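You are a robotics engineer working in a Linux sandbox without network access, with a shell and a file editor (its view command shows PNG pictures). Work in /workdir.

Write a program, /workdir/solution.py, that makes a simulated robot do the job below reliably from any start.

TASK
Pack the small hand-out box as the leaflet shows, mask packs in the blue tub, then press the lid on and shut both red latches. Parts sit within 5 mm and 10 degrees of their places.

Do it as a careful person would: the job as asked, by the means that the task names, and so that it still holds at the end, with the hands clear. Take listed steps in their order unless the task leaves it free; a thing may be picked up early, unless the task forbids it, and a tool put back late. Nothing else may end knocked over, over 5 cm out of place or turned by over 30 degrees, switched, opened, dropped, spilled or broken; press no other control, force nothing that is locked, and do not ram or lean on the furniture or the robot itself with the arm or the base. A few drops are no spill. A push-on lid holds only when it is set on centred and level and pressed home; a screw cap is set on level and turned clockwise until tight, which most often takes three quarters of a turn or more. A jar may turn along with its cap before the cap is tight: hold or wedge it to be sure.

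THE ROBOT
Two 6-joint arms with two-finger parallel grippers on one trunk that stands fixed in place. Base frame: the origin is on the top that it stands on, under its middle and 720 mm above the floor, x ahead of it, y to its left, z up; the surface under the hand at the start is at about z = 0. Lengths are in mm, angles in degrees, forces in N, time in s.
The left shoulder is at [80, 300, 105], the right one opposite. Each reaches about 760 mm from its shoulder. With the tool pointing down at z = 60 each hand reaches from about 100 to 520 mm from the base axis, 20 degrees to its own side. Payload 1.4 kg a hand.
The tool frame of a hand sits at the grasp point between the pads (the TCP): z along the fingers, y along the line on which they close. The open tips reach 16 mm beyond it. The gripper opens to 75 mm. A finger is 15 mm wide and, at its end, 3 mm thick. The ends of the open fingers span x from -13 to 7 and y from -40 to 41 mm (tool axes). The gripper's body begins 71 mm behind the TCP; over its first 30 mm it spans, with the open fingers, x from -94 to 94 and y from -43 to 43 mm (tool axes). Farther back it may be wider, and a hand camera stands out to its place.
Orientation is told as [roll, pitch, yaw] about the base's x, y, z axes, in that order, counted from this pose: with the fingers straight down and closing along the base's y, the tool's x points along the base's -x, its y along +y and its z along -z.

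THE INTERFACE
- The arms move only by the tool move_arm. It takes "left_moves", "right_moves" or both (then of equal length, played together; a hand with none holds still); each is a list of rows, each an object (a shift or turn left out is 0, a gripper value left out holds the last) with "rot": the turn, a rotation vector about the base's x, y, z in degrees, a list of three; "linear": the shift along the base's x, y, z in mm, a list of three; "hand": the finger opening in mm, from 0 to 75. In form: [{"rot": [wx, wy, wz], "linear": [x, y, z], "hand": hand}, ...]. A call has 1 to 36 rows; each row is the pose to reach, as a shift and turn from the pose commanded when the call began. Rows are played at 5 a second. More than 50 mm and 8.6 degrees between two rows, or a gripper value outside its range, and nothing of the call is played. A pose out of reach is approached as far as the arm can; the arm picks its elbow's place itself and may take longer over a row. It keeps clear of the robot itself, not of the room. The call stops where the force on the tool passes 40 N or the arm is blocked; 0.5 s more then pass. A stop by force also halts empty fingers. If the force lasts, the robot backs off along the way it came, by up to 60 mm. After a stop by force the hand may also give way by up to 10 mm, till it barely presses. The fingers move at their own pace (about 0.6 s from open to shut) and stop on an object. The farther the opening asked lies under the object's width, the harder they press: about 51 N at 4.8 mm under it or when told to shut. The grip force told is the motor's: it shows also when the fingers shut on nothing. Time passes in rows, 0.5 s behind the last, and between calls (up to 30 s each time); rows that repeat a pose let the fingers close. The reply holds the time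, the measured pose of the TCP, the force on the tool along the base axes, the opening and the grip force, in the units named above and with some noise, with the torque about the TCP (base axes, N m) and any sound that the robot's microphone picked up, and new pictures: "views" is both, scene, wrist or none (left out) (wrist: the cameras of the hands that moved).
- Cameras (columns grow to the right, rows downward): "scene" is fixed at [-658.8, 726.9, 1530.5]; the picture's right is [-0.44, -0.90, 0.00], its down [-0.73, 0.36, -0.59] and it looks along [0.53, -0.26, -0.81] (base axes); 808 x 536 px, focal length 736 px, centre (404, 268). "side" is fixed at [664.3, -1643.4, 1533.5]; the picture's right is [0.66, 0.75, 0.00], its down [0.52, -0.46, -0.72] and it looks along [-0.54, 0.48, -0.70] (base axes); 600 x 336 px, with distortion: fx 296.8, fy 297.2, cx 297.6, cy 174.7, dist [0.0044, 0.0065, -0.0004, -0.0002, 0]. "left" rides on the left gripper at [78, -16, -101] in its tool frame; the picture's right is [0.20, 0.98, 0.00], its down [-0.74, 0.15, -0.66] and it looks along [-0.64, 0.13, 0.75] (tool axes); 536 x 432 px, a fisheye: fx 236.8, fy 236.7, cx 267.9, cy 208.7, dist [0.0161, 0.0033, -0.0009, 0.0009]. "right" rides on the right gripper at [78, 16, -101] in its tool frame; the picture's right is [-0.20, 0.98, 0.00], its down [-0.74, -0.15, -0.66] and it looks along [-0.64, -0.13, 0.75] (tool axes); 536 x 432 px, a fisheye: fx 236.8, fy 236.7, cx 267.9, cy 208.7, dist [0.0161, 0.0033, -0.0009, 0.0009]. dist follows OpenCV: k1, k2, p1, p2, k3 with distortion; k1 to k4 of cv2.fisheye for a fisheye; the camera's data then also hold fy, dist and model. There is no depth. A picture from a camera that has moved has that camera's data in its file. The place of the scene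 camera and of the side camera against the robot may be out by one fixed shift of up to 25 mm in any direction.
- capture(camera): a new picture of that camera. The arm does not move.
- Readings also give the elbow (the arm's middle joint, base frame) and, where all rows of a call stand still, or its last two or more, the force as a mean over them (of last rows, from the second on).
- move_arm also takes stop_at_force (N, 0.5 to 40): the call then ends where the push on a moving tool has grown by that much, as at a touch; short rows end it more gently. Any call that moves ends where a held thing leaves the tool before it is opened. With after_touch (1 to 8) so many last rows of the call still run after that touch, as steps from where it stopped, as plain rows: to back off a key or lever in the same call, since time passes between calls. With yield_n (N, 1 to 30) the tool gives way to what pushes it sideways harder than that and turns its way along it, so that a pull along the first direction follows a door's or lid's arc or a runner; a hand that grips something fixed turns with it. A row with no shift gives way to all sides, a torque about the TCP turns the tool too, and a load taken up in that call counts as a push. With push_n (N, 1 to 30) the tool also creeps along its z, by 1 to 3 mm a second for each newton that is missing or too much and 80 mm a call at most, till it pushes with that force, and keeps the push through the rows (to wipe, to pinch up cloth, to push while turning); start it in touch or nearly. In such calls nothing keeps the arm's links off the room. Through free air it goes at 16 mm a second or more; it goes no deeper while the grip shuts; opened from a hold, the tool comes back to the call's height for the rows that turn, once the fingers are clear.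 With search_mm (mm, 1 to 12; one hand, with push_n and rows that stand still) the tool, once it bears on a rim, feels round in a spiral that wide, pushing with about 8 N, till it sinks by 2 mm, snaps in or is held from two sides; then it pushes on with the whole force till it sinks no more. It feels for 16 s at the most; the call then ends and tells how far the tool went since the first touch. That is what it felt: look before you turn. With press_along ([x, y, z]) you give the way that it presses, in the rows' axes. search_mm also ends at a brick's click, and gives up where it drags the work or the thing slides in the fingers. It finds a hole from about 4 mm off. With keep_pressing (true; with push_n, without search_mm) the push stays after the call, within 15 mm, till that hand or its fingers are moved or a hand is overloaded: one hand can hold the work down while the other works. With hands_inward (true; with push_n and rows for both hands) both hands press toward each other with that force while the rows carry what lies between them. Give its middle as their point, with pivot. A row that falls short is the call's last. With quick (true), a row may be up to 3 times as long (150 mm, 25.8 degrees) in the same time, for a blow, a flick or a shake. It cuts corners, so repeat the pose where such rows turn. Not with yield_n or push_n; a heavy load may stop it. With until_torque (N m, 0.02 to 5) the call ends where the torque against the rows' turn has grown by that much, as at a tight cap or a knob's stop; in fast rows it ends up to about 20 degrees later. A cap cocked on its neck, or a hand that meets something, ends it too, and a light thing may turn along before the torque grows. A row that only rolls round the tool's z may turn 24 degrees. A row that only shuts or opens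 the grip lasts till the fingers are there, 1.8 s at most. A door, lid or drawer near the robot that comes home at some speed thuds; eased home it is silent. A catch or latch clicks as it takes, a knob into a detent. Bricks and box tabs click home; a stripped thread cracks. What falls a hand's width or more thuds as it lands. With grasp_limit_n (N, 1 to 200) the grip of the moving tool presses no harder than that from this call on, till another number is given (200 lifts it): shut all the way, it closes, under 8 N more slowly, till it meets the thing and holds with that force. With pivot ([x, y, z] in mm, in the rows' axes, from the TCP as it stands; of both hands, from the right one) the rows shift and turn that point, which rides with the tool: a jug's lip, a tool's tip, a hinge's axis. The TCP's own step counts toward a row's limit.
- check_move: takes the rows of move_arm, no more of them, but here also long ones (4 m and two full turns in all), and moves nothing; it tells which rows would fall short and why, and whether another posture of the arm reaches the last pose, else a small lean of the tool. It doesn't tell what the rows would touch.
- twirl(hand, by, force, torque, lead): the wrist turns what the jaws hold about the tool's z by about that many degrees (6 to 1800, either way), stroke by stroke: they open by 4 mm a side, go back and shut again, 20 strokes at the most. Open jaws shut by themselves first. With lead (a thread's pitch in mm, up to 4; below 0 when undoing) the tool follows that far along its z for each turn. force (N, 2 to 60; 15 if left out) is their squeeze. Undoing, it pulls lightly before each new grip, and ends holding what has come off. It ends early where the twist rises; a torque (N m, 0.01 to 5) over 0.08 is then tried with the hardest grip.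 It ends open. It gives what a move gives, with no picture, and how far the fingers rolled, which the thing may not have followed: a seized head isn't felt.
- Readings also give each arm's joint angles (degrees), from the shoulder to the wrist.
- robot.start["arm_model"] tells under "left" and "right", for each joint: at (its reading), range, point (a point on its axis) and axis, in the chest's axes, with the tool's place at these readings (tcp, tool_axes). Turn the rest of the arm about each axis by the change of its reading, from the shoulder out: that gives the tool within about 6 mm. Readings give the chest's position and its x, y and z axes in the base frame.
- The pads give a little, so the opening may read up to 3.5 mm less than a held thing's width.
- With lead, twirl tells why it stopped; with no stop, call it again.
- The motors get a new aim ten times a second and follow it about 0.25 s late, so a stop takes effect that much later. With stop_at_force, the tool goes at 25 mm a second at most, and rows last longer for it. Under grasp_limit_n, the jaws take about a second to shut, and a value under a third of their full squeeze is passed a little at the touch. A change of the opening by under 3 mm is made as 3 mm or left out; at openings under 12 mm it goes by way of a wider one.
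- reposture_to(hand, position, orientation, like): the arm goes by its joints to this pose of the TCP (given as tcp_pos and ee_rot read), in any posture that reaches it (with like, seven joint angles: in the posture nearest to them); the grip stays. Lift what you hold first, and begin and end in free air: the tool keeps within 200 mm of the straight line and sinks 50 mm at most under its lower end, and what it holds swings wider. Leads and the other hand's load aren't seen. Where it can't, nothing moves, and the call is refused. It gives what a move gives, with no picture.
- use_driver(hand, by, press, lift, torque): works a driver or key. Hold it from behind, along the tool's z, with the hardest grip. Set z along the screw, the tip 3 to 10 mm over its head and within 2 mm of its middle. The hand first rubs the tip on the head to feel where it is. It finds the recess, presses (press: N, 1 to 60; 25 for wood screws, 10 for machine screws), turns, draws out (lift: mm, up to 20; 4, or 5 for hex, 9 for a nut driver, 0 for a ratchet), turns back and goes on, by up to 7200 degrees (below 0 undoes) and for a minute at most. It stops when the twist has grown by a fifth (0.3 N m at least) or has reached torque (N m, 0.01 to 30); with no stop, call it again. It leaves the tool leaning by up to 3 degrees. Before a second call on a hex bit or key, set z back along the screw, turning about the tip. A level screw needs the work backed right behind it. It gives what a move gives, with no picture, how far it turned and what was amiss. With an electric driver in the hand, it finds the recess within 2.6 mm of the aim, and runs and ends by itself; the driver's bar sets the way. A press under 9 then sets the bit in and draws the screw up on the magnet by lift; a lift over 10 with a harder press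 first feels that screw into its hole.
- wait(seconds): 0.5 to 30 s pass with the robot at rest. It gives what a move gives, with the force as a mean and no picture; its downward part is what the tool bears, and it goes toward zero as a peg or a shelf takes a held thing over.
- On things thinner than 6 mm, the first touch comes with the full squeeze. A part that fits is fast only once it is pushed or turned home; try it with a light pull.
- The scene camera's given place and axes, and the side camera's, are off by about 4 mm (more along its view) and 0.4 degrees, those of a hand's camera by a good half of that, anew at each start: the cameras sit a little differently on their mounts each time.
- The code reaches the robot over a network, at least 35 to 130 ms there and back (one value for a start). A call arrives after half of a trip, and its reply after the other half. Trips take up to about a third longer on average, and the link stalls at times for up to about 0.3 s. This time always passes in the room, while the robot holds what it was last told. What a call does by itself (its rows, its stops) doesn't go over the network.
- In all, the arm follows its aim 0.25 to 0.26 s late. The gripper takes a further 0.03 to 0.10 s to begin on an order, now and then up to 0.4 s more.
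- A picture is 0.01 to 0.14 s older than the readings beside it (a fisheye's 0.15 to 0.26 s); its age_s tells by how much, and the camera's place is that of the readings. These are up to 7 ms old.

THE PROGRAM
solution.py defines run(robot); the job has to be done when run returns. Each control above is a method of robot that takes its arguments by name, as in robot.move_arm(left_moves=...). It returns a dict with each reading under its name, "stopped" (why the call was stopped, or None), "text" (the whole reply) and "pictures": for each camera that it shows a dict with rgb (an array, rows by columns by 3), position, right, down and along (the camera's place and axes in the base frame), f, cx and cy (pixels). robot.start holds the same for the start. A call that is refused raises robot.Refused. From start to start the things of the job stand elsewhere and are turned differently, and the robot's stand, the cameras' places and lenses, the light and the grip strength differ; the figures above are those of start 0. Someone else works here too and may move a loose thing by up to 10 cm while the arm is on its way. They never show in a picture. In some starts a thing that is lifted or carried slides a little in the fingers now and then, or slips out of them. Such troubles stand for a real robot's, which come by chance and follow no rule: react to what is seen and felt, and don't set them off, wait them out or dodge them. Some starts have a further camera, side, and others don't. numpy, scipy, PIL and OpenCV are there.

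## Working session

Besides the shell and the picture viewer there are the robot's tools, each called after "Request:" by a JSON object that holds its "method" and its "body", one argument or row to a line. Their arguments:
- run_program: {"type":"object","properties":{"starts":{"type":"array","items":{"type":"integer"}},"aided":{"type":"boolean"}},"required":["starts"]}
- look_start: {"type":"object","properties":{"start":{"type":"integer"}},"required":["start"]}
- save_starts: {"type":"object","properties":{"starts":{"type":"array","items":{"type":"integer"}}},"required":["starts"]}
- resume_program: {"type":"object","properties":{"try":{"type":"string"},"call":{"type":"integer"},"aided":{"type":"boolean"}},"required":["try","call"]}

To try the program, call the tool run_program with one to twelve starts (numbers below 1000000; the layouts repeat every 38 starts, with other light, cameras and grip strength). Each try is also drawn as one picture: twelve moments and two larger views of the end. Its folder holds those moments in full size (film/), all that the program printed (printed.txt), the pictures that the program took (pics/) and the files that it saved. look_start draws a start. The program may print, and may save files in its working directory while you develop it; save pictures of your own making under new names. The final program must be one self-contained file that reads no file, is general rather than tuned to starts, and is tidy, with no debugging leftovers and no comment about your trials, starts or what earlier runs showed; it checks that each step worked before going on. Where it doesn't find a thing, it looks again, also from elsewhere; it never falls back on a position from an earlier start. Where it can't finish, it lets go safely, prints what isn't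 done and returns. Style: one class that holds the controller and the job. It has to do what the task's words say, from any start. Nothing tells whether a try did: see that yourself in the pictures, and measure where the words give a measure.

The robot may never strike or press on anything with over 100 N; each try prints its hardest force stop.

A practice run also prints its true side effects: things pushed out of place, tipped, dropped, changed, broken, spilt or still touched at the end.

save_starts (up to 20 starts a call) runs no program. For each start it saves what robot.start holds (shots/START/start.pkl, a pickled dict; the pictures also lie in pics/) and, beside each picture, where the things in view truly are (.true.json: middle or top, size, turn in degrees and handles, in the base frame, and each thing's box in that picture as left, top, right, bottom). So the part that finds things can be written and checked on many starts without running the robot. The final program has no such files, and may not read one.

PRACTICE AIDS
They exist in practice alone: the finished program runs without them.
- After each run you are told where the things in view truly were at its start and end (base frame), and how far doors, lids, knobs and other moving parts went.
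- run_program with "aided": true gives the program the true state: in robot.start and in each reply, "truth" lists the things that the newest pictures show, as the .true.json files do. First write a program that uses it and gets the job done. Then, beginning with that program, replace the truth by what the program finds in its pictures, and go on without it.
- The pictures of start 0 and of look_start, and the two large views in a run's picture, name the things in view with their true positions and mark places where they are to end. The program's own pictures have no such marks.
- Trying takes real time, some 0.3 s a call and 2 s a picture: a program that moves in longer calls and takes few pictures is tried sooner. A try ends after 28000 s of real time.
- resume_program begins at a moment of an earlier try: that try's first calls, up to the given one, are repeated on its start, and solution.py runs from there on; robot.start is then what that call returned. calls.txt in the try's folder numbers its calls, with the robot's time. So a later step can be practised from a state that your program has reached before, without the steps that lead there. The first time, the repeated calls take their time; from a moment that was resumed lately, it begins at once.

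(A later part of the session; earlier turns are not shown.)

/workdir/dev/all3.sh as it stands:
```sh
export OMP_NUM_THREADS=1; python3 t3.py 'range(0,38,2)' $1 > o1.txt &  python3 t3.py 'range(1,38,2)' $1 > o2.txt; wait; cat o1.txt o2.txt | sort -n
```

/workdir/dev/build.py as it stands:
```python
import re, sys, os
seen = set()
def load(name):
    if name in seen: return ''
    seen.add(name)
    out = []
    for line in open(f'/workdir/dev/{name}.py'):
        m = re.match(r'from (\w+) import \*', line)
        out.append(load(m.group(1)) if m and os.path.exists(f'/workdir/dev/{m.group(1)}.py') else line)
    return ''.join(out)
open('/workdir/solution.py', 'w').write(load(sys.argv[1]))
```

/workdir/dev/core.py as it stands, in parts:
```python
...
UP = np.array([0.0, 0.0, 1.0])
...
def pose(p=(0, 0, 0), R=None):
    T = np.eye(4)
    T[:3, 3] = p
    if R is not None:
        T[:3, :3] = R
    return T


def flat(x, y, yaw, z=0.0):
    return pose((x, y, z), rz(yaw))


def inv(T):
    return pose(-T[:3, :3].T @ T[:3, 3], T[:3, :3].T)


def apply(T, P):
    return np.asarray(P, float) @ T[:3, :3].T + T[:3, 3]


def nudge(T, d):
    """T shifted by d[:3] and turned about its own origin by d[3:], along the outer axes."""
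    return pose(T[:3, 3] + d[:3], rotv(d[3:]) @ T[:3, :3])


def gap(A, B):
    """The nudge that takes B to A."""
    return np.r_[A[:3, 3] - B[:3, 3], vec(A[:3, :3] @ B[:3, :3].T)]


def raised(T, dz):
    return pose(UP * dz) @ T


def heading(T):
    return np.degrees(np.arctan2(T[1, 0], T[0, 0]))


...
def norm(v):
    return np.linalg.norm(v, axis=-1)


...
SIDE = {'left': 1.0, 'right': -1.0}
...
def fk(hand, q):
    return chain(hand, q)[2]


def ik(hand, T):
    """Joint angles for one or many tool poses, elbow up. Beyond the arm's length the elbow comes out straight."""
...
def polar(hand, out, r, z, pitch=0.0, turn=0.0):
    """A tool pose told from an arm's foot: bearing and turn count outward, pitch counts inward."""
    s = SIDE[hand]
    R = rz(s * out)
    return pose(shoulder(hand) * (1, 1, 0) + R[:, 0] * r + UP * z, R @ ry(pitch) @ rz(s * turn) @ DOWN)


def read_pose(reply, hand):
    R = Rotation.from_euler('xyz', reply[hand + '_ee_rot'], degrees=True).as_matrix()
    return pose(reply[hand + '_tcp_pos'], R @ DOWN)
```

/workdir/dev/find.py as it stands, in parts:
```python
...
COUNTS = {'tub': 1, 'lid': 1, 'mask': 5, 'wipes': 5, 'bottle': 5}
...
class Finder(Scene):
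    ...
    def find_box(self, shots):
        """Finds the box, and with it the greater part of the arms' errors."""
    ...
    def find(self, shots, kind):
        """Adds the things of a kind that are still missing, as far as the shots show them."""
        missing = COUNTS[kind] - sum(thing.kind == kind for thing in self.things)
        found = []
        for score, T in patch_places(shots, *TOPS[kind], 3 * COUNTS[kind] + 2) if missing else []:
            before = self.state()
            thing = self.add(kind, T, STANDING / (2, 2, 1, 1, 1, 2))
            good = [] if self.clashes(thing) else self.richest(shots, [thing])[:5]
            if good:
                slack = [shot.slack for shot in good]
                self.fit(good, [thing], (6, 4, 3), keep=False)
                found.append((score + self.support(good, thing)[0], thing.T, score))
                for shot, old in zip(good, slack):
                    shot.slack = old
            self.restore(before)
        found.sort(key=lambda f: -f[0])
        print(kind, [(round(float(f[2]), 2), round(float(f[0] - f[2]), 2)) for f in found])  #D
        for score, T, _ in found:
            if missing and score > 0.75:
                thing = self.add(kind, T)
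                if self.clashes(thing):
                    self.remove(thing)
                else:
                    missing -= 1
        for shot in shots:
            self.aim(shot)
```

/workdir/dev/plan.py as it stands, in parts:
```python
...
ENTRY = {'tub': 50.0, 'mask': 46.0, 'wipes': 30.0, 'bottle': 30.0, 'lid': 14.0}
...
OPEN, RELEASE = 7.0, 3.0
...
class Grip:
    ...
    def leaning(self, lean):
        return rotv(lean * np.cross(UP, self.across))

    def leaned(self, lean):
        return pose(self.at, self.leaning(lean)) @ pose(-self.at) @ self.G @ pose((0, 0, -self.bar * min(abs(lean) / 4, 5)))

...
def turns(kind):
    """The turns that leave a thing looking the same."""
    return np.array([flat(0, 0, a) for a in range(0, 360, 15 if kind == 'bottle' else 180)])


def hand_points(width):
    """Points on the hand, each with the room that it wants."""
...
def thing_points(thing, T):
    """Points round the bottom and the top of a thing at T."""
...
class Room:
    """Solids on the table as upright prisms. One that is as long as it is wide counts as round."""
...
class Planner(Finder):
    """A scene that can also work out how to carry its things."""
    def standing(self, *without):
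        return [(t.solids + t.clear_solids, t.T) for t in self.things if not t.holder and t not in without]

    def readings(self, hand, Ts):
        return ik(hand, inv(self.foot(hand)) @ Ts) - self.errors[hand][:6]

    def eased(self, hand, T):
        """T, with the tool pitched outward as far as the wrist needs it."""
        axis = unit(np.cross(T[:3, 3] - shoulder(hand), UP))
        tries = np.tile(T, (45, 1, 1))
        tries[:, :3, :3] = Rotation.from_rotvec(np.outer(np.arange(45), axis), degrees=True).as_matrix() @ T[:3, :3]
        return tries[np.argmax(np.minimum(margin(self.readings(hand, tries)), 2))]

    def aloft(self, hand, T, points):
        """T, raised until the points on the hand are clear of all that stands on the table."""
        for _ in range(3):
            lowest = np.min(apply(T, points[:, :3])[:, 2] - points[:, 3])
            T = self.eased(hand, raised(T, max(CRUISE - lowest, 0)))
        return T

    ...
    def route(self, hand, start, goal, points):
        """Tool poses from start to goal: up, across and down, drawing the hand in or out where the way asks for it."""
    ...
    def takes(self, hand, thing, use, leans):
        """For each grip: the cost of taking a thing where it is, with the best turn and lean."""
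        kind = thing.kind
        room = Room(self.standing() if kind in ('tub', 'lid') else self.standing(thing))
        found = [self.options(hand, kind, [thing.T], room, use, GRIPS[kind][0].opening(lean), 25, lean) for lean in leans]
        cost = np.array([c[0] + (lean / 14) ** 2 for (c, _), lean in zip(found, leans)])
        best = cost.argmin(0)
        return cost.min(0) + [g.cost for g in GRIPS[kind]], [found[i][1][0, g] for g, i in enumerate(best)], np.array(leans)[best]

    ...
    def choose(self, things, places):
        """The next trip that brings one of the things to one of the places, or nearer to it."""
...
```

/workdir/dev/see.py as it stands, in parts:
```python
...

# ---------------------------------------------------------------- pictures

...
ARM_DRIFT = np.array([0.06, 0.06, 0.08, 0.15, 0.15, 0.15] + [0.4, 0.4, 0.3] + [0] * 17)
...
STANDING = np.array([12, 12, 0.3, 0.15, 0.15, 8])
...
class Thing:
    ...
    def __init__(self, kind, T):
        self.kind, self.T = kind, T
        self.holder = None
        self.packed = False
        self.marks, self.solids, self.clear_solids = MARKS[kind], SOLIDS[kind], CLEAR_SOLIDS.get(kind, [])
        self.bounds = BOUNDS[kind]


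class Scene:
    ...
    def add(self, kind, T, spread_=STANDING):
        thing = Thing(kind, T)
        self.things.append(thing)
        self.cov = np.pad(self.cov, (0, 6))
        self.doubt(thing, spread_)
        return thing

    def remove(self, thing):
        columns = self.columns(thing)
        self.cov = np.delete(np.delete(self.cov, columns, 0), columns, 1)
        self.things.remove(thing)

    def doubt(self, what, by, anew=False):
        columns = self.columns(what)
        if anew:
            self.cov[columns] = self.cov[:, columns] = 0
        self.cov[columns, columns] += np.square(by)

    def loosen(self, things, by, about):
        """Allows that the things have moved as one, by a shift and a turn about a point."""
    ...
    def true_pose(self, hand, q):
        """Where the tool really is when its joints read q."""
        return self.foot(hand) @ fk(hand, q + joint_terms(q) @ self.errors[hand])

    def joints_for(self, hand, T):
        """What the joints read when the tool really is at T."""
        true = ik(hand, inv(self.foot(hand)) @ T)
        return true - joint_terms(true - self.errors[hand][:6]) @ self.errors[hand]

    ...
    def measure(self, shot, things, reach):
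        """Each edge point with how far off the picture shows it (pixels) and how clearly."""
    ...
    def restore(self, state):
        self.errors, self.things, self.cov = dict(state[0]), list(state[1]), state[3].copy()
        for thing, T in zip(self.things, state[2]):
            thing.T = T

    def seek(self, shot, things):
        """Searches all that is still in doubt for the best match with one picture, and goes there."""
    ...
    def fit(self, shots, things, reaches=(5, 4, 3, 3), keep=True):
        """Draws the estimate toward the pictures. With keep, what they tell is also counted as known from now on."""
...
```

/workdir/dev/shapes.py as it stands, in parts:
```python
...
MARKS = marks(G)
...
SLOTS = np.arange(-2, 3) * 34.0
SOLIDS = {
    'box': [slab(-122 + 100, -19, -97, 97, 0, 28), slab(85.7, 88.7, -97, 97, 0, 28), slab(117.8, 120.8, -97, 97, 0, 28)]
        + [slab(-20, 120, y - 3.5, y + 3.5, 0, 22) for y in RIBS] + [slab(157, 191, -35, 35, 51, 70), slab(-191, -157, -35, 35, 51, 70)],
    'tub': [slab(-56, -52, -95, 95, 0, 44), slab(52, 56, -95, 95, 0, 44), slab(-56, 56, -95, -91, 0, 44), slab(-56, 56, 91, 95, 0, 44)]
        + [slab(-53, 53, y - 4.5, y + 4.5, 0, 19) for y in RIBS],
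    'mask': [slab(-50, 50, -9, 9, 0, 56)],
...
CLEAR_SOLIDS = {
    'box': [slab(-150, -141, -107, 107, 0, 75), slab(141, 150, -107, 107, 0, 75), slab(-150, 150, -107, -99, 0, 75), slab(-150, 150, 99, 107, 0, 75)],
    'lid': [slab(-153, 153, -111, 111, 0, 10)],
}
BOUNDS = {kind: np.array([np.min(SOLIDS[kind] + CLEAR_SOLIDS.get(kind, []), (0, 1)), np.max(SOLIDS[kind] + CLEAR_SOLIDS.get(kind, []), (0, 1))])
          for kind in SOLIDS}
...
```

```bash
cd /workdir/dev; python3 - <<'E'
s=open('plan.py').read()
s=s.replace("room = Room(self.standing() if kind in ('tub', 'lid') else self.standing(thing))","room = Room(self.standing(thing) + [(thing.solids if kind == 'tub' else thing.clear_solids, thing.T)])")
open('plan.py','w').write(s)
E
bash all3.sh "0,('lid',)" | cut -c1-80 | sed 's/t: | m: | w: | b: | //' | paste - - - -; bash all3.sh | cut -c1-190
```

```text
0 0s l: L4	1 0s l: L4	2 0s l: L3	3 0s l: L4
4 2s l: >L6/24 L2	5 1s l: >L7/24 L3	6 0s l: L3	7 0s l: L8/10
8 0s l: L5/10	9 1s l: >L7/24 L2	10 0s l: L5/10	11 0s l: L4
12 2s l: >L7/34 L2	13 0s l: L3	14 0s l: L7/10	15 0s l: L4
16 1s l: >L11/44 L3	17 0s l: L3	18 0s l: L3	19 1s l: >L7/24 L2
20 0s l: L4/10	21 0s l: L5/10	22 0s l: L4/10	23 2s l: >L9/34 L2
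24 1s l: >L6/24 L2	25 0s l: L3/10	26 0s l: L4	27 2s l: >L7/24 L2
28 0s l: L4/10	29 0s l: L3	30 0s l: L4/10	31 1s l: >L6/24 L2
32 1s l: >L8/34 L2	33 1s l: >L10/34 L3	34 0s l: L4/10	35 0s l: L6
36 1s l: >L6/24 L2	37 0s l: L3		
0 4s t: L5 | m: L1 L1 L2 L2 L3 | w: L2 L2 L3/12 R4 R5 | b: L2 L2 L3 ~R3 L2 | l: L4
1 4s t: ~L10/12 L4 | m: L1 L1 L2 L2 L2 | w: L2 R2 R2 R3 L9/32 | b: R2 R2 R3 R3 | l: L4
2 3s t: L5/12 | m: L1 L2 L2 L3/12 L4 | w: R1 R2 R3 R3 R3 | b: R2 R2 R2 R2 | l: L3
3 3s t: L5/12 | m: L1 L1 L2 L3 L3 | w: R1 R2 R3 R3 L7/22 | b: R2 R2 R2 R2 | l: L4
4 4s t: L10/22 | m: L2 L2 L2 L2 L2 | w: R1 R2 R2 R3 R4/12 | b: R2 R2 R2 L2 | l: >L6/24 L2
5 4s t: R7 | m: L2 L2 L2 L3 ~L4 R2 | w: R1 R2 R3 R3 R3 | b: R2 R2 R2 R2 | l: >L7/24 L3
6 3s t: L9/12 | m: L1 L1 L2 L2 L3 | w: R1 L2 R3 R3 R4 | b: R2 R2 R2 R2 | l: L3
7 2s t: L6/22 | m: L1 L2 L2 L2 L3 | w: L1 L2 R3 R4 L4 | b: L2 L2 R3 R3 | l: L8/10
8 3s t: ~L7 L4 | m: L2 L2 L2 L2 L4 | w: R2 R2 R3 R4 R4/12 | b: R2 R2 R2 L2 | l: L5/10
9 5s t: ~L6 L4 | m: L2 L2 L2 L2 R2 | w: R1 R1 R2 R3 R3 | b: R2 R2 R2 R3 | l: >L7/24 L2
10 3s t: L4 | m: L2 L2 L2 L2 L3 | w: L2 R2 R3 R3 R4 | b: L2 L2 R2 R2 | l: L5/10
11 2s t: L4 | m: L1 L2 L2 L2 L3 | w: R2 R2 R3 R3 L3 | b: L2 R2 L2 L3 | l: L4
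12 5s t: ~L8 L4 | m: L1 L1 L2 L2 L2 | w: R1 R2 R3 R3 R5 | b: L2 R2 R2 R2 | l: >L7/34 L2
13 3s t: ^L5 L4 | m: L1 L1 L2 L2 L3 | w: L2 L2 R4 L4 R7 | b: L2 R2 R2 R3 | l: L3
14 2s t: L7 | m: L1 L2 L2 L3/12 L6/22 | w: L2 L2/12 L4/12 L5/12 L8/32 | b: L2 L2 R3 L3 | l: L7/10
15 3s t: L7 | m: L2 L2 L2 L2 L2 | w: R2 R2 R3 L4/12 R8/22 | b: L2 L2 L3 L4 | l: L4
16 4s t: L5/12 | m: L2 L2 L2 L2 L3 | w: R2 R2 R3 R3 R4 | b: L2 R2 R2 R3 | l: >L11/44 L3
17 3s t: R10/22 | m: L1 L2 L2 L2 L3 | w: R1 R1 R2 R3 R3 | b: R2 R2 R2 R2 | l: L3
18 4s t: R12/22 | m: R2 L2 L2 L3 R9/32 | w: R1 R1 R2 R3/12 R4 | b: R2 R2 R3 R3 | l: L3
19 5s t: L7 | m: L2 L2 L2 L2 L3/12 | w: R2 R2 R3 R3 R3 | b: L2 L2 R2 R2 | l: >L7/24 L2
20 3s t: L5 | m: L2 L2 L2 L2 L3 | w: L2 R2 R4 R4 R6/12 | b: L2 R2 R2 R2 | l: L4/10
21 3s t: L6/12 | m: L2 L2 L2 L3/12 L8 | w: L1 L2 R3 L4/12 R8 | b: L2 R2 R2 L2 | l: L5/10
22 4s t: L10/22 | m: L2 L2 L2 L2 L3 | w: R1 R2 R2 R2 R3 | b: R2 R2 R2 R2 | l: L4/10
23 4s t: L6/12 | m: L2 L2 L2 L2 L3 | w: L2 L2 R3 R4 R7/12 | b: L2 L2 R2 R2 | l: >L9/34 L2
24 5s t: L6 | m: L1 L1 L2 L2 L2 | w: R1 R2 R2 R3 L5 | b: L2 R2 R2 R2 | l: >L6/24 L2
25 4s t: R6/12 | m: R2 L2 L2 L3 ~L4 R2 | w: R1 R2 R2 R3 R3 | b: R2 R2 R2 R2 | l: L3/10
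26 3s t: L6/12 | m: L2 L2 L2 L2 L3 | w: R2 R2 R3 R3 R4 | b: R2 R2 R2 R2 | l: L4
27 4s t: L4 | m: L1 L2 L2 L3 L4 | w: L2 L2 L4 R4 R9 | b: L2 L2 R2 R2 | l: >L7/24 L2
28 3s t: L6 | m: L2 L2 L2 L2 L2 | w: R2 R2 R3 R3 R4 | b: R2 R2 R2 L2 | l: L4/10
29 3s t: R8/22 | m: L1 L1 L2 L2 L2 | w: R2 L2 R3 R3 R4 | b: R2 R2 R2 R3 | l: L3
30 3s t: L5/12 | m: L1 L1 L2 L2 L2 | w: R1 R2 R2 R3/12 R3 | b: L2 R2 R2 R2 | l: L4/10
31 5s t: L6/12 | m: L1 L2 L2 L2 L3 | w: R1 R2 R3 R3 R4 | b: R2 R2 R2 R2 | l: >L6/24 L2
32 5s t: L4 | m: L1 L1 L2 L2 L5 | w: L2 R2 R3 R4 L5 | b: L2 R3 L3 R3 | l: >L8/34 L2
33 6s t: ^L6 L4 | m: L2 L2 L2 L2 L3 | w: L2 R3 R3 L6/12 L8/32 | b: L2 R2 R2 L10 | l: >L10/34 L3
34 5s t: ^L7 R4 | m: R2 L2 L2 L2 L4 | w: R1 R1 R2 R2 R3 | b: R2 R2 R3 R7 | l: L4/10
35 4s t: L5/12 | m: L1 L2 L2 L2 L3/12 | w: L1 R2 R3 R4 ~R4 L2 | b: R2 R2 R2 R2 | l: L6
36 5s t: ~L8/12 L4 | m: L1 L2 L2 L2 L3 | w: R1 R2 R2 R3 R3 | b: R2 R2 R2 R2 | l: >L6/24 L2
37 3s t: R6/12 | m: L1 L2 L2 L2 L2 | w: R1 R2 R3 R3 R4/12 | b: R2 R2 R2 R2 | l: L3
```

```bash
cd /workdir/dev; cat >> find.py <<'E'

    def follow(self, shot):
        """Updates the estimate from a new picture. Returns the things that should show in it and don't."""
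        self.doubt(shot.hand, ARM_DRIFT)
        before, lost = self.state(), []
        for _ in range(2):
            self.restore(before)
            shot.slack, things = np.zeros(6), [thing for thing in self.things if thing not in lost]
            self.seek(shot, things)
            self.fit([shot], things)
            e = self.measure(shot, things, 3)
            good = e['clarity'] * (np.abs(e['off']) < 1.5)
            shares = {self.things[k]: (good[e['owner'] == k].mean(), np.sum(e['scale'][e['owner'] == k])) for k in np.unique(e['owner'])}
            gone = [thing for thing, (share, amount) in shares.items() if share < 0.3 and amount > 14]
            shot.shares = shares  #D
            lost += gone
            if not gone:
                break
        return lost

    def grasp(self, thing, hand, tool, grip):
        """The pads have closed on a thing: they have centred it and turned it to lie flat on them."""
        T = inv(tool) @ thing.T
        at, across = apply(T, grip.at), T[:3, :3] @ grip.across
        turn = Rotation.align_vectors([(0, np.sign(across[1]), 0)], [across])[0].as_matrix()
        thing.T, thing.holder, thing.grip = pose(at * (1, 0, 1), turn) @ pose(-at) @ T, hand, grip
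        self.doubt(thing, np.full(6, 0.05), anew=True)
        self.loosen([thing], (1.2, 0.5, 1.2, 0.8, 1.5, 0.8), apply(thing.T, grip.at))

    def release(self, thing, tool, doubt):
        thing.T, thing.holder = tool @ thing.T, None
        self.doubt(thing, doubt, anew=True)
E
python3 - <<'E'
s=open('/workdir/dev/find.py').read()
s=s.replace("if missing and score > 0.75:","if missing and score > 1.2:")
open('/workdir/dev/find.py','w').write(s)
s=open('/workdir/dev/see.py').read()
s=s.replace("        self.holder = None\n","        self.holder = self.grip = None\n")
open('/workdir/dev/see.py','w').write(s)
E
cat > job.py <<'E'
from plan import *

# ---------------------------------------------------------------- the job

ORDER = ('tub', 'mask', 'wipes', 'bottle', 'lid')
# Where each kind belongs: what takes it, and its places there.
PLACES = {'tub': ('box', [flat(-79, 0, 0, 3)]), 'mask': ('tub', [flat(0, y, 0, 3) for y in SLOTS]),
          'wipes': ('box', [flat(33.3, y, 0, 3) for y in SLOTS]), 'bottle': ('box', [flat(103.2, y, 0, 3) for y in SLOTS]),
          'lid': ('box', [flat(0, 0, 0, 70)])}
SQUEEZE = {'tub': 22, 'mask': 12, 'wipes': 12, 'bottle': 16, 'lid': 30}
# Poses to look over the table from, as polar() takes them.
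VIEWS = [(-15, 330, 300, -28, 100), (-55, 330, 300, -28, 100), (-50, 260, 165, 0, 0), (-45, 330, 300, -28, -100),
         (-10, 330, 300, -28, -100), (0, 230, 260, -25, 0)]
VIEWS = {'left': [(65, 300, 290, -27, 100), (25, 300, 290, -27, 100)] + VIEWS + [(35, 160, 160, -3, 40)],
         'right': [(5, 300, 290, -27, 100)] + VIEWS + [(10, 160, 160, -3, 40)]}
PARK = {'left': (50, 150, 260, -25, 0), 'right': (28, 150, 260, -25, 0)}


class Stuck(Exception):
    """The job can't go on."""


def paced(poses, speed):
    """Rows along the poses that start and end gently."""
    steps = np.array([gap(b, a) for a, b in zip(poses, poses[1:])])
    lengths = np.maximum(norm(steps[:, :3] * (1, 1, 1.7)) / 46, norm(steps[:, 3:]) / 8) / speed + 1e-6
    run, n = np.r_[0, np.cumsum(lengths)], 1
    while True:
        rates = np.minimum(np.minimum(np.arange(1, n + 1) / 3, np.arange(n, 0, -1) / 4), 1)
        if rates.sum() >= run[-1]:
            break
        n += 1
    ends = np.cumsum(rates) * run[-1] / rates.sum()
    return [nudge(poses[k], steps[k] * (s - run[k]) / lengths[k]) for s, k in zip(ends, np.searchsorted(run[1:-1], ends))]


class Packer:
    """Drives the arms and does the job."""

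    def __init__(self, robot):
        self.robot, self.reply = robot, robot.start
        self.scene = Planner(robot.start)
        self.command = {hand: read_pose(robot.start, hand) for hand in SIDE}
        self.slack = {hand: np.zeros(6) for hand in SIDE}
        self.parked, self.lens = set(), {}

    def note(self, *what):  #D
        print('%d %.0f' % (self.robot.calls, self.reply['t']), *[np.round(w, 1) if isinstance(w, (np.ndarray, float)) else w for w in what])  #D

    # ------------------------------------------------------------ moving

    def tool(self, hand):
        """Where a tool really is."""
        return nudge(self.scene.true_pose(hand, ik(hand, read_pose(self.reply, hand))), self.slack[hand])

    def reading(self, hand, T):
        """What a tool's pose reads when it really is at T."""
        return fk(hand, self.scene.joints_for(hand, nudge(T, -self.slack[hand])))

    def width(self, hand):
        return self.reply[hand + '_width']

    def held(self, hand):
        return next((thing for thing in self.scene.things if thing.holder == hand and thing.grip), None)

    def bulk(self, hand):
        """Points on a hand and on its load."""
        thing, points = self.held(hand), hand_points(self.width(hand))
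        return np.vstack([points, thing_points(thing, thing.T)]) if thing else points

    def play(self, hand, poses, width=None, look=False, **stops):
        """Sends an arm through poses, given as it reads them. Tells whether it got through."""
        poses = list(poses) + [poses[-1]] * (3 if look else 0)
        self.parked.discard(hand)
        while poses:
            rows = np.array([gap(T, self.command[hand]) for T in poses[:36]])
            rows = rows[np.cumsum(norm(rows[:, 3:]) > 170) == 0]
            moves = [dict(linear=row[:3].tolist(), rot=row[3:].tolist()) for row in rows]
            if width is not None:
                moves[0]['hand'] = float(np.clip(width, 0, 75))
            self.command[hand], poses = poses[len(rows) - 1], poses[len(rows):]
            self.reply = self.robot.move_arm(**{hand + '_moves': moves}, views='wrist' if look and not poses else 'none', **stops)
            off = gap(read_pose(self.reply, hand), self.command[hand])
            if self.reply['stopped'] or norm(off[:3]) > 30 or norm(off[3:]) > 9:
                self.note('stop', self.reply['stopped'], off, self.reply[hand + '_ft_force'])  #D
                self.command[hand] = read_pose(self.reply, hand)
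                return False
        return True

    def travel(self, hand, goal, width=None, look=False):
        """Goes over the things on the table to a pose."""
        way = self.scene.route(hand, self.tool(hand), goal, self.bulk(hand))
        return self.play(hand, paced([self.command[hand]] + [self.reading(hand, T) for T in way[1:]], 1.0), width, look)

    def glide(self, hand, goal, pace=6.0, width=None, look=False, **stops):
        """Goes straight to a pose near by, making up for how far the arm trails its command."""
        d = gap(self.reading(hand, goal), read_pose(self.reply, hand))
        n = int(max(norm(d[:3]) / pace, norm(d[3:]) / 4)) + 1
        return self.play(hand, [nudge(self.command[hand], d * k / n) for k in range(1, n + 1)], width, look, **stops)

    def fingers(self, hand, width, **limit):
        self.play(hand, [self.command[hand]] * 2, width, **limit)

    def park(self, hand):
        if hand not in self.parked and self.travel(hand, polar(hand, *PARK[hand])):
            self.parked.add(hand)

    # ------------------------------------------------------------ looking

    def shot(self, hand):
        if hand not in self.reply['pictures']:
            self.play(hand, [self.command[hand]], look=True)
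        return self.scene.shot(hand, self.reply)

    def look(self, hand):
        """Brings the estimate up to date from a hand's picture. Things that are gone from their places are forgotten."""
        shot = self.shot(hand)
        lost = self.scene.follow(shot)
        self.slack[hand] = shot.slack
        self.note('look', shot.slack, ' '.join('%s%.2f/%d' % (t.kind[:2] + '*' * bool(t.holder), *s) for t, s in shot.shares.items() if s[1] > 8), 'LOST' * len(lost))  #D
        self.robot.looked(self, shot)  #D
        for thing in lost:
            if not thing.packed and thing.kind != 'box':
                self.scene.remove(thing)
        return lost

    def scan(self, hand, views):
        """Pictures from some of the poses that look over the table."""
        self.park(other(hand))
        shots = []
        for view in views:
            self.travel(hand, polar(hand, *view), 0, look=True)
            shots.append(self.shot(hand))
        return shots

    def survey(self):
        """Finds all the things, and how the arms and cameras differ from their readings."""
        scene = self.scene
        shots = self.scan('left', VIEWS['left']) + self.scan('right', VIEWS['right'])
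        if not scene.find_box(shots):
            raise Stuck('the box was not found')
        for kind in COUNTS:
            scene.find(shots, kind)
        tips = [scene.add('fingers', np.eye(4), np.full(6, 0.3)) for _ in SIDE]
        for thing, hand in zip(tips, SIDE):
            thing.holder = hand
        scene.fit(shots, scene.things, (6, 4, 3, 3))
        for thing in tips:
            scene.remove(thing)
        self.note('survey', *[(t.kind, t.T[:2, 3].round().tolist(), round(heading(t.T))) for t in scene.things])  #D

    def search(self, kind):
        """Looks over the table again for the things of a kind that are missing."""
        for hand in sorted(SIDE, key=lambda hand: (hand == 'left') == (kind in ('wipes', 'bottle'))):
            shots = self.scan(hand, VIEWS[hand])
            self.scene.find(shots, kind)
            if len(self.all(kind)) == COUNTS[kind]:
                return
        if not self.loose(kind):
            raise Stuck(f'a {kind} was not found')

    # ------------------------------------------------------------ carrying

    def all(self, kind):
        return [thing for thing in self.scene.things if thing.kind == kind]

    def loose(self, kind):
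        return [thing for thing in self.all(kind) if not thing.packed]

    def container(self, kind):
        return self.all(PLACES[kind][0])[0]

    def vacant(self, kind):
        """The places of a kind that are to be filled next: a row grows from its first thing on."""
        places = [self.container(kind).T @ T for T in PLACES[kind][1]]
        away = [min([norm(t.T[:2, 3] - T[:2, 3]) for t in self.all(kind) if t.packed], default=34) for T in places]
        free = [(a, T) for a, T in zip(away, places) if a > 17]
        return [T for a, T in free if a < min(a for a, _ in free) + 17]

    def misfit(self, thing):
        """How far a thing is from its nearest place: along the container's axes, and in degrees."""
        T = inv(self.container(thing.kind).T) @ thing.T
        place = min(PLACES[thing.kind][1], key=lambda place: norm(place[:3, 3] - T[:3, 3]))
        middle = thing.bounds.mean(0)
        turn = min(norm(gap(T, place @ S)[3:]) for S in turns(thing.kind))
        return apply(T, middle) - apply(place, middle), np.degrees(np.arccos(min(T[2, 2], 1))) if thing.kind == 'bottle' else turn

    def reach(self, carry):
        """Brings the open hand down round a thing. Tells whether it got there."""
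        hand, thing, grip, scene = carry.hand, carry.thing, carry.grip, self.scene
        thing.T = thing.T @ carry.turn

        def goal(back):
            return pose(thing.T[:3, :3] @ grip.leaning(carry.lean) @ UP * back) @ thing.T @ grip.leaned(carry.lean)

        opening = grip.opening(carry.lean)
        clear = apply(thing.T, thing.bounds[1])[2] - apply(thing.T, grip.at)[2] + grip.depth + 8
        self.travel(hand, scene.aloft(hand, goal(clear), hand_points(opening)), opening, look=True)
        scene.doubt(thing, (4, 4, 0.1, 0.1, 0.1, 3))
        if thing in self.look(hand):
            return False
        self.glide(hand, goal(clear), 10, look=True)
        scene.doubt(thing, (1, 1, 0.1, 0.1, 0.1, 0.5))
        if thing in self.look(hand):
            return False
        self.note('over', gap(goal(clear), self.tool(hand)))  #D
        self.glide(hand, goal(clear - 6), 3)
        for _ in range(2):
            if self.glide(hand, goal(0), 5, stop_at_force=8) or norm(gap(goal(0), self.tool(hand))[:3]) < 4:
                self.note('at', gap(goal(0), self.tool(hand)))  #D
                return True
        self.glide(hand, goal(clear), 10)
        return False

    def take(self, carry):
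        """Picks a thing up. Tells whether the hand has it."""
        hand, thing, grip = carry.hand, carry.thing, carry.grip
        if not self.reach(carry):
            return False
        self.fingers(hand, 0, grasp_limit_n=SQUEEZE[thing.kind])
        self.note('grip', self.width(hand), self.reply[hand + '_gripper_force'])  #D
        if abs(self.width(hand) - grip.thickness + 1) > 5:
            self.fingers(hand, grip.opening(carry.lean))
            self.scene.doubt(thing, STANDING / 2)
            return False
        self.scene.grasp(thing, hand, self.tool(hand), grip)
        return True

    def check_load(self, hand, thing):
        """Looks at a carried thing and what lies below it. Tells whether the hand still has it."""
        self.scene.loosen([thing], (1, 0.2, 1, 0.3, 1.5, 0.3), apply(thing.T, thing.grip.at))
        was = thing.T  #D
        lost = self.look(hand)
        self.note('   in hand', gap(thing.T, was), self.width(hand))  #D
        return thing not in lost

    def put(self, hand, thing, frame, place, entry):
        """Sets a carried thing down at a place on the frame, or on the table if there is none."""
        scene = self.scene

        def goal(rise):
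            return raised(frame.T @ place if frame else place, rise) @ inv(thing.T)

        def off():
            return gap(self.tool(hand) @ thing.T, goal(0) @ thing.T)

        self.travel(hand, scene.aloft(hand, goal(entry), self.bulk(hand)), look=True)
        self.shaken()
        if not self.check_load(hand, thing):
            return
        for attempt in range(4):
            self.glide(hand, scene.eased(hand, goal(entry + 4)), 8, look=True)
            if not self.check_load(hand, thing):
                return
            self.note('over', off())  #D
            for rise in (entry, entry - 2):
                self.glide(hand, goal(rise), 2)
                self.note('over', off())  #D
                if norm(off()[:2]) < 1.2:
                    break
            if self.glide(hand, goal(max(entry - 18, 5)), 4, stop_at_force=6) or off()[2] < entry - 12:
                self.note('in', off())  #D
                self.glide(hand, goal(-4), 4, stop_at_force=6)
            if off()[2] > 2:
                self.note('short', off())  #D
                self.glide(hand, goal(-4), 3, stop_at_force=7)
            self.note('down', off())  #D
            if off()[2] < 3.5:
                break
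        self.let_go(hand, thing)

    def shaken(self):
        """Allows that the box has been nudged, with all that is in it."""
        box = self.all('box')[0]
        self.scene.loosen([box] + [t for t in self.scene.things if t.packed], (1, 1, 0, 0, 0, 0.3), box.T[:3, 3])

    def let_go(self, hand, thing):
        """Opens the hand a little, lifts it off and looks where the thing has come to rest."""
        self.scene.release(thing, self.tool(hand), (2, 2, 1.5, 2, 1.5, 2))
        self.fingers(hand, thing.grip.thickness + 2 * RELEASE)
        self.travel(hand, self.scene.aloft(hand, raised(self.tool(hand), 35), self.bulk(hand)), look=True)
        self.shaken()
        if thing not in self.look(hand):
            shift, turn = self.misfit(thing)
            thing.packed = np.abs(shift).max() < 5 and turn < 8
            self.note('rests', shift, turn, thing.packed)  #D

    def drag(self, carry):
        """Draws a thing over the table."""
        hand, thing = carry.hand, carry.thing
        if not self.reach(carry):
            return
        self.fingers(hand, 0, grasp_limit_n=10)
        hold = inv(thing.T) @ self.tool(hand)
        d = gap(carry.place @ carry.turn, thing.T)
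        way = [self.reading(hand, raised(nudge(thing.T, d * f), 1) @ hold) for f in np.linspace(0.1, 1, 10)]
        self.play(hand, paced([self.command[hand]] + way, 0.35))
        self.fingers(hand, carry.grip.opening(carry.lean) + 4)
        thing.T = self.tool(hand) @ inv(hold)
        thing.T = flat(*thing.T[:2, 3], heading(thing.T))
        self.scene.doubt(thing, STANDING / 2, anew=True)
        self.glide(hand, self.tool(hand) @ pose((0, 0, -30)), 10)

    def advance(self, kind):
        """Makes one trip toward packing the things of a kind."""
        if not self.loose(kind):
            return self.search(kind)
        places = self.vacant(kind)
        carry = self.scene.choose(self.loose(kind), places)
        if carry.cost == np.inf:
            raise Stuck(f'a {kind} is out of reach')
        final = any(carry.place is place for place in places)
        frame = self.container(kind) if final else self.all('box')[0] if carry.place[2, 3] > 9 else None
        place = (inv(frame.T) if frame else np.eye(4)) @ carry.place @ carry.end_turn
        self.note('====', kind, carry.hand, carry.cost, 'lean', carry.lean, 'at', carry.grip.at, carry.thing.T[:2, 3], '->', place[:3, 3], 'drag' * carry.drag)  #D
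        self.park(other(carry.hand))
        if carry.drag:
            self.drag(carry)
        elif self.take(carry):
            self.put(carry.hand, carry.thing, frame, place, ENTRY[kind] if final else 10)

    def step(self):
        """Does the next thing that the job needs. Tells whether there was one."""
        if not self.scene.things:
            self.survey()
            return True
        for kind in ORDER:
            if sum(thing.packed for thing in self.all(kind)) < COUNTS[kind]:
                self.advance(kind)
                return True
        return False

    def run(self):
        try:
            for _ in range(self.robot.steps):
                self.robot.checkpoint(self)  #D
                if not self.step():
                    break
        except Stuck as why:
            print('Not done:', why)
        self.robot.checkpoint(self)  #D
        for hand in SIDE:
            self.park(hand)
E
cat >> core.py <<'E'


def other(hand):
    return 'left' if hand == 'right' else 'right'
E
cat > devrun.py <<'E'
from job import *
import pickle, json, os, traceback, time
np.set_printoptions(precision=1, suppress=True, linewidth=200)


def overlay(sc, shot, k=1.5):
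    im = cv2.resize(shot.rgb, None, fx=k, fy=k, interpolation=cv2.INTER_CUBIC)
    e = sc.measure(shot, sc.things, 3)
    for z, o, c in zip(e['uv'], e['off'], e['clarity']):
        cv2.circle(im, tuple(np.round(((z + .5) * k - .5) * 16).astype(int)), 11, (255, 0, 255) if c > 0.3 and abs(o) < 1.5 else (255, 255, 0), -1, cv2.LINE_AA, 4)
    return im


class Logged:
    def __init__(self, robot, steps):
        self.robot, self.start, self.Refused, self.calls, self.steps = robot, robot.start, robot.Refused, 0, steps
        os.makedirs('ck', exist_ok=True)
        os.makedirs('look', exist_ok=True)

    def __getattr__(self, name):
        def call(**kw):
            r = getattr(self.robot, name)(**kw)
            self.calls += 1
            slim = dict(r, pictures={c: {k: v for k, v in p.items() if k != 'rgb'} for c, p in r['pictures'].items()})
            with open('log.pkl', 'ab') as f:
                pickle.dump((self.calls, name, kw, slim), f)
            sound = [l for l in r['text'].split('\n') if not l.startswith(('left', 'right', 'chest', 'head', 't:', 'stopped'))]
            if sound:
                print(self.calls, 'TEXT', sound)
            return r
        return call

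    def checkpoint(self, job):
        pickle.dump(dump(dict(job.__dict__, robot=None)), open('ck/%03d.pkl' % self.calls, 'wb'))

    def looked(self, job, shot):
        cv2.imwrite('look/%03d.jpg' % self.calls, overlay(job.scene, shot)[:, :, ::-1])


def dump(state):
    import io
    f = io.BytesIO()
    p = pickle.Pickler(f)
    p.persistent_id = lambda o: o.__name__ if isinstance(o, type) and globals().get(o.__name__) is o and o.__module__ == Packer.__module__ or isinstance(o, type) and o in (Thing, Planner, Grip, Carry, Shot) else None
    p.dump(state)
    return f.getvalue()


def load(path):
    import io
    u = pickle.Unpickler(io.BytesIO(pickle.load(open(path, 'rb'))))
    u.persistent_load = lambda name: globals()[name]
    state = u.load()
    for t in state['scene'].things:
        t.marks, t.solids, t.clear_solids, t.bounds = MARKS[t.kind], SOLIDS[t.kind], CLEAR_SOLIDS.get(t.kind, []), BOUNDS[t.kind]
    return state


def begin(robot, cls=None):
    conf = json.load(open('/workdir/dev/conf.json'))
    robot = Logged(robot, conf.get('steps', 60))
    job = (cls or Packer).__new__(cls or Packer)
    if robot.start['t'] > 0.5:
        job.__dict__.update(load('/workdir/runs/%s/ck/%03d.pkl' % tuple(conf['resume'])), robot=robot)
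        robot.calls = conf['resume'][1]
    else:
        job.__init__(robot)
    return job


def run(robot):
    try:
        begin(robot).run()
    except Exception:
        print(traceback.format_exc())
E
echo '{"steps": 4}' > conf.json; python3 build.py devrun; cd ..; python3 -c "import solution"
```

```text
(no output)
```

Request:
{"method": "run_program", "body": {
  "starts": [2,3]
}}

```text
start 2: the program ran to its end; ended at 165 s after 46 calls; force stops 0; side effects: none; picture: runs/008_start2/film.png
truly, at the start (base frame, mm): hand-out box middle [320.0, 0.0, 38.0], turned -84.0 degrees; mask tub middle [571.0, 86.0, 22.0], turned -173.0 degrees; face mask pack middle [334.0, 208.0, 28.0], turned 167.0 degrees; pocket wipes pack middle [463.0, -222.0, 28.0], turned 1.0 degrees; pocket gel bottle middle [488.0, -154.0, 33.0], turned 127.0 degrees; face mask pack middle [336.0, 265.0, 28.0], turned 2.0 degrees; pocket wipes pack middle [315.0, -244.0, 28.0], turned -83.0 degrees; pocket gel bottle middle [454.0, -319.0, 33.0], turned 87.0 degrees; face mask pack middle [224.0, 455.0, 28.0], turned -57.0 degrees; pocket wipes pack middle [329.0, -364.0, 28.0], turned 80.0 degrees; pocket gel bottle middle [450.0, -367.0, 33.0], turned 56.0 degrees; face mask pack middle [138.0, 222.0, 28.0], turned -92.0 degrees; pocket wipes pack middle [398.0, -347.0, 28.0], turned -96.0 degrees; pocket gel bottle middle [466.0, -517.0, 33.0], turned 86.0 degrees; face mask pack middle [353.0, 417.0, 28.0], turned -74.0 degrees; pocket wipes pack middle [273.0, -537.0, 28.0], turned 91.0 degrees
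truly, at the end (base frame, mm): hand-out box middle [320.0, 0.0, 38.0], turned -84.0 degrees; mask tub middle [311.0, 77.0, 26.0], turned -84.0 degrees; face mask pack middle [334.0, 208.0, 28.0], turned 167.0 degrees; pocket wipes pack middle [463.0, -222.0, 28.0], turned 1.0 degrees; pocket gel bottle middle [488.0, -154.0, 33.0], turned 127.0 degrees; face mask pack middle [336.0, 265.0, 28.0], turned 2.0 degrees; pocket wipes pack middle [315.0, -244.0, 28.0], turned -83.0 degrees; pocket gel bottle middle [454.0, -319.0, 33.0], turned 87.0 degrees; face mask pack middle [224.0, 455.0, 28.0], turned -57.0 degrees; pocket wipes pack middle [329.0, -364.0, 28.0], turned 80.0 degrees; pocket gel bottle middle [450.0, -367.0, 33.0], turned 56.0 degrees; face mask pack middle [138.0, 222.0, 28.0], turned -92.0 degrees; pocket wipes pack middle [398.0, -347.0, 28.0], turned -96.0 degrees; pocket gel bottle middle [466.0, -517.0, 33.0], turned 86.0 degrees; face mask pack middle [353.0, 417.0, 28.0], turned -74.0 degrees; pocket wipes pack middle [273.0, -537.0, 28.0], turned 91.0 degrees
0.48, 0.23), (0.36, 0.27)]
bottle [(0.89, 0.88), (0.86, 0.88), (0.89, 0.84), (0.89, 0.83), (0.82, 0.83)]
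19 68 survey ('box', [324.0, -0.0], -84) ('tub', [576.0, 86.0], 7) ('lid', [605.0, 422.0], 26) ('mask', [356.0, 418.0], 106) ('mask', [227.0, 456.0], 123) ('mask', [338.0, 208.0], 167) ('mask', [340.0, 265.0], 2) ('mask', [142.0, 222.0], 89) ('wipes', [333.0, -365.0], 80) ('wipes', [318.0, -244.0], 97) ('wipes', [402.0, -348.0], 84) ('wipes', [468.0, -223.0], 1) ('wipes', [276.0, -538.0], 91) ('bottle', [458.0, -320.0], -3) ('bottle', [454.0, -368.0], -2) ('bottle', [550.0, -265.0], -3) ('bottle', [493.0, -155.0], -2) ('bottle', [470.0, -519.0], -1)
19 68 ==== tub left 7.4 lean 12 at [ 54. -18.  37.] [575.8  85.8] -> [-79.   0.   3.] 
21 89 look [-0.2 -0.   0.   0.  -0.  -0. ] bo0.86/227 wi0.37/16 LOST
tub [(0.73, 0.94), (0.33, 0.19), (0.34, 0.15)]
31 127 ==== tub left 7.2 lean 12 at [54.  0. 37.] [528.5  48.1] -> [-79.   0.   3.] 
32 134 look [-0.1  0.1 -0.  -0.1  0.  -0. ] bo0.96/259 wi0.41/12 tu0.92/139 
33 136 look [-0.1  0.1 -0.  -0.1 -0.  -0. ] bo0.95/207 tu0.97/151 
33 136 over [ 1.1 -2.6  0.2 -0.3 -0.6  0.6]
35 139 at [ 0.5  1.3 -2.6  0.  -0.   0. ]
36 141 grip 2.5 22.7
37 146 look [ 0.3  0.1  0.   0.   0.1 -0. ] bo0.88/288 li0.82/101 ma0.77/56 ma0.34/9 ma0.96/37 wi0.24/10 wi1.00/13 wi0.98/71 bo0.92/29 bo0.99/18 bo0.70/33 tu*0.78/173 
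37 146    in hand [ 1.2 -1.2  1.8  1.6  0.1  0.1] 2.5
38 149 look [-0.  -0.  -0.   0.  -0.1 -0. ] bo0.90/329 li0.84/50 ma0.76/55 ma0.89/19 ma0.96/38 wi0.85/74 bo0.98/18 bo0.74/36 tu*0.78/175 
38 149    in hand [ 0.  -0.1 -0.1  0.3 -0.2  0.1] 2.5
38 149 over [-1.6 -1.  56.1 -0.5 -0.3 -0.1]
39 151 over [-0.7 -1.5 51.7 -0.   0.1  0.1]
40 152 over [-0.9  0.6 46.6  0.1  0.2  0.2]
41 153 in [ 0.8 -0.5 34.4 -0.1  0.   0.3]
42 156 stop stopped in row 10 (left hand): the force on the tool changed by as much as was asked; the commanded pose now lies on the row's line, as far along as the tool got [ 1.7 -0.7  8.1 -0.1 -3.5  0.2] [-4.1, 3.4, -2.4]
42 156 short [-0.2 -1.4  3.7 -0.3 -0.2  0.1]
43 157 stop stopped in row 3 (left hand): the force on the tool changed by as much as was asked; the commanded pose now lies on the row's line, as far along as the tool got [-0.4 -1.2  7.5 -0.3 -0.2  0.1] [-4.5, 3.9, -1.9]
43 157 down [-0.4 -1.5  3.2 -0.3 -0.2  0. ]
45 161 look [-0.   0.1 -0.2 -0.  -0.1 -0. ] bo0.87/386 li0.82/54 ma0.77/55 ma0.61/42 ma0.96/37 wi0.87/75 bo0.99/18 bo0.73/36 tu0.90/141 
45 161 rests [ 1.8 -1.1  3.2] 1.1 True

start 3: the program ran to its end; ended at 179 s after 50 calls; force stops 0; side effects: none; picture: runs/008_start3/film.png
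truly, at the start (base frame, mm): hand-out box middle [275.0, 5.0, 38.0], turned -84.0 degrees; mask tub middle [528.0, 49.0, 22.0], turned 160.0 degrees; face mask pack middle [195.0, 203.0, 28.0], turned 176.0 degrees; pocket wipes pack middle [471.0, -215.0, 28.0], turned -152.0 degrees; pocket gel bottle middle [487.0, -327.0, 33.0], turned 21.0 degrees; face mask pack middle [330.0, 292.0, 28.0], turned 21.0 degrees; pocket wipes pack middle [170.0, -250.0, 28.0], turned -172.0 degrees; pocket gel bottle middle [449.0, -434.0, 33.0], turned -21.0 degrees; face mask pack middle [302.0, 345.0, 28.0], turned 2.0 degrees; pocket wipes pack middle [206.0, -513.0, 28.0], turned -45.0 degrees; pocket gel bottle middle [540.0, -348.0, 33.0], turned -177.0 degrees; face mask pack middle [351.0, 546.0, 28.0], turned -92.0 degrees; pocket wipes pack middle [287.0, -305.0, 28.0], turned 154.0 degrees; pocket gel bottle middle [321.0, -464.0, 33.0], turned -95.0 degrees; face mask pack middle [171.0, 371.0, 28.0], turned -9.0 degrees; pocket wipes pack middle [406.0, -567.0, 28.0], turned -27.0 degrees
truly, at the end (base frame, mm): hand-out box middle [275.0, 5.0, 38.0], turned -84.0 degrees; mask tub middle [267.0, 84.0, 26.0], turned 96.0 degrees; face mask pack middle [195.0, 203.0, 28.0], turned 176.0 degrees; pocket wipes pack middle [471.0, -215.0, 28.0], turned -152.0 degrees; pocket gel bottle middle [487.0, -327.0, 33.0], turned 21.0 degrees; face mask pack middle [330.0, 292.0, 28.0], turned 21.0 degrees; pocket wipes pack middle [170.0, -250.0, 28.0], turned -172.0 degrees; pocket gel bottle middle [449.0, -434.0, 33.0], turned -21.0 degrees; face mask pack middle [302.0, 345.0, 28.0], turned 2.0 degrees; pocket wipes pack middle [206.0, -513.0, 28.0], turned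 -45.0 degrees; pocket gel bottle middle [540.0, -348.0, 33.0], turned -177.0 degrees; face mask pack middle [351.0, 546.0, 28.0], turned -92.0 degrees; pocket wipes pack middle [287.0, -305.0, 28.0], turned 154.0 degrees; pocket gel bottle middle [321.0, -464.0, 33.0], turned -95.0 degrees; face mask pack middle [171.0, 371.0, 28.0], turned -9.0 degrees; pocket wipes pack middle [406.0, -567.0, 28.0], turned -27.0 degrees
[593.0, 439.0], 167) ('mask', [332.0, 293.0], 21) ('mask', [352.0, 549.0], 88) ('mask', [172.0, 371.0], 171) ('mask', [304.0, 346.0], 2) ('mask', [198.0, 203.0], 177) ('wipes', [292.0, -305.0], 154) ('wipes', [476.0, -214.0], 28) ('wipes', [212.0, -515.0], 135) ('wipes', [174.0, -250.0], 9) ('wipes', [414.0, -568.0], 153) ('bottle', [493.0, -327.0], -3) ('bottle', [327.0, -465.0], 0) ('bottle', [455.0, -435.0], 0) ('bottle', [547.0, -347.0], 0) ('bottle', [399.0, -309.0], -2)
19 70 ==== tub left 6.0 lean 0 at [54.  0. 37.] [532.3  50.4] -> [-79.   0.   3.] 
21 90 look [-0.3  0.1 -0.1 -0.1 -0.   0. ] bo0.92/190 tu0.92/146 
22 93 look [-0.1  0.1 -0.1 -0.1  0.  -0. ] bo0.86/148 tu0.94/162 
22 93 over [ 3.6 -0.  -0.5  0.3 -0.6  0.6]
24 96 at [ 0.3 -0.   4.4 -0.5 -0.5  0. ]
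25 98 grip 2.6 20.6
26 102 stop stopped in row 12 (left hand): the held thing left the tool; the commanded pose is now the measured one [ 30.5  84.7  38.2  -0.2 -16.7 -59.7] [0.3, 0.0, -0.1]
26 102 look [ 0.1  0.2  0.  -0.   0.   0. ] bo0.96/278 li0.78/51 wi0.92/37 wi0.77/24 wi0.86/54 bo0.90/15 bo0.77/21 LOST
26 102    in hand [0. 0. 0. 0. 0. 0.] 0.0
tub [(0.69, 0.91), (0.42, 0.53), (0.34, 0.48), (0.24, 0.13), (0.21, 0.12)]
36 139 ==== tub left 7.2 lean 0 at [54.  0. 37.] [436.5 152. ] -> [-79.  -0.   3.] 
37 146 look [ 0.2 -0.1  0.1  0.   0.1 -0. ] bo0.87/177 li0.86/55 wi0.84/33 wi1.00/16 bo0.73/18 tu0.80/156 
38 148 look [ 0.   0.1  0.1 -0.   0.1 -0. ] bo0.81/198 li0.87/36 wi0.70/23 wi0.52/11 tu0.85/194 
38 148 over [16.5 -4.1  0.3 -1.3 -3.7 -0.2]
40 152 at [ 0.  -0.   0.3 -0.1 -0.1  0.1]
41 154 grip 2.9 21.9
42 159 look [-0.1 -0.1 -0.   0.  -0.1 -0. ] bo0.80/267 ma0.51/30 ma0.92/13 wi0.99/62 wi0.99/48 wi0.85/68 tu*0.77/205 
42 159    in hand [ 2.2  0.8  2.5 -1.1  0.7  0.2] 2.6
43 162 look [-0.2 -0.   0.1 -0.  -0.   0. ] bo0.83/283 ma0.49/13 ma0.95/28 wi1.00/51 wi0.99/45 wi0.74/71 tu*0.77/204 
43 162    in hand [-0.3  0.3 -0.6 -0.3 -0.7 -0.1] 2.6
43 162 over [-0.5 -0.8 57.1 -0.8  0.2 -0.1]
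44 164 over [-0.7 -0.2 50.4 -0.3  0.4 -0.1]
45 165 in [-1.3 -0.6 32.2  0.1  0.5 -0.2]
46 168 stop stopped in row 9 (left hand): the force on the tool changed by as much as was asked; the commanded pose now lies on the row's line, as far along as the tool got [-2.5  1.   5.9 -0.   1.  -0.5] [-1.2, 0.7, -0.1]
46 168 down [-0.8  0.6  1.   0.2  0.2 -0.2]
48 171 look [-0.1  0.  -0.1 -0.  -0.  -0. ] bo0.77/378 ma0.53/19 ma0.52/54 wi0.99/55 wi0.99/43 wi0.66/71 tu0.93/177 
48 171 rests [ 0.2 -0.4  1.8] 1.0 True
```

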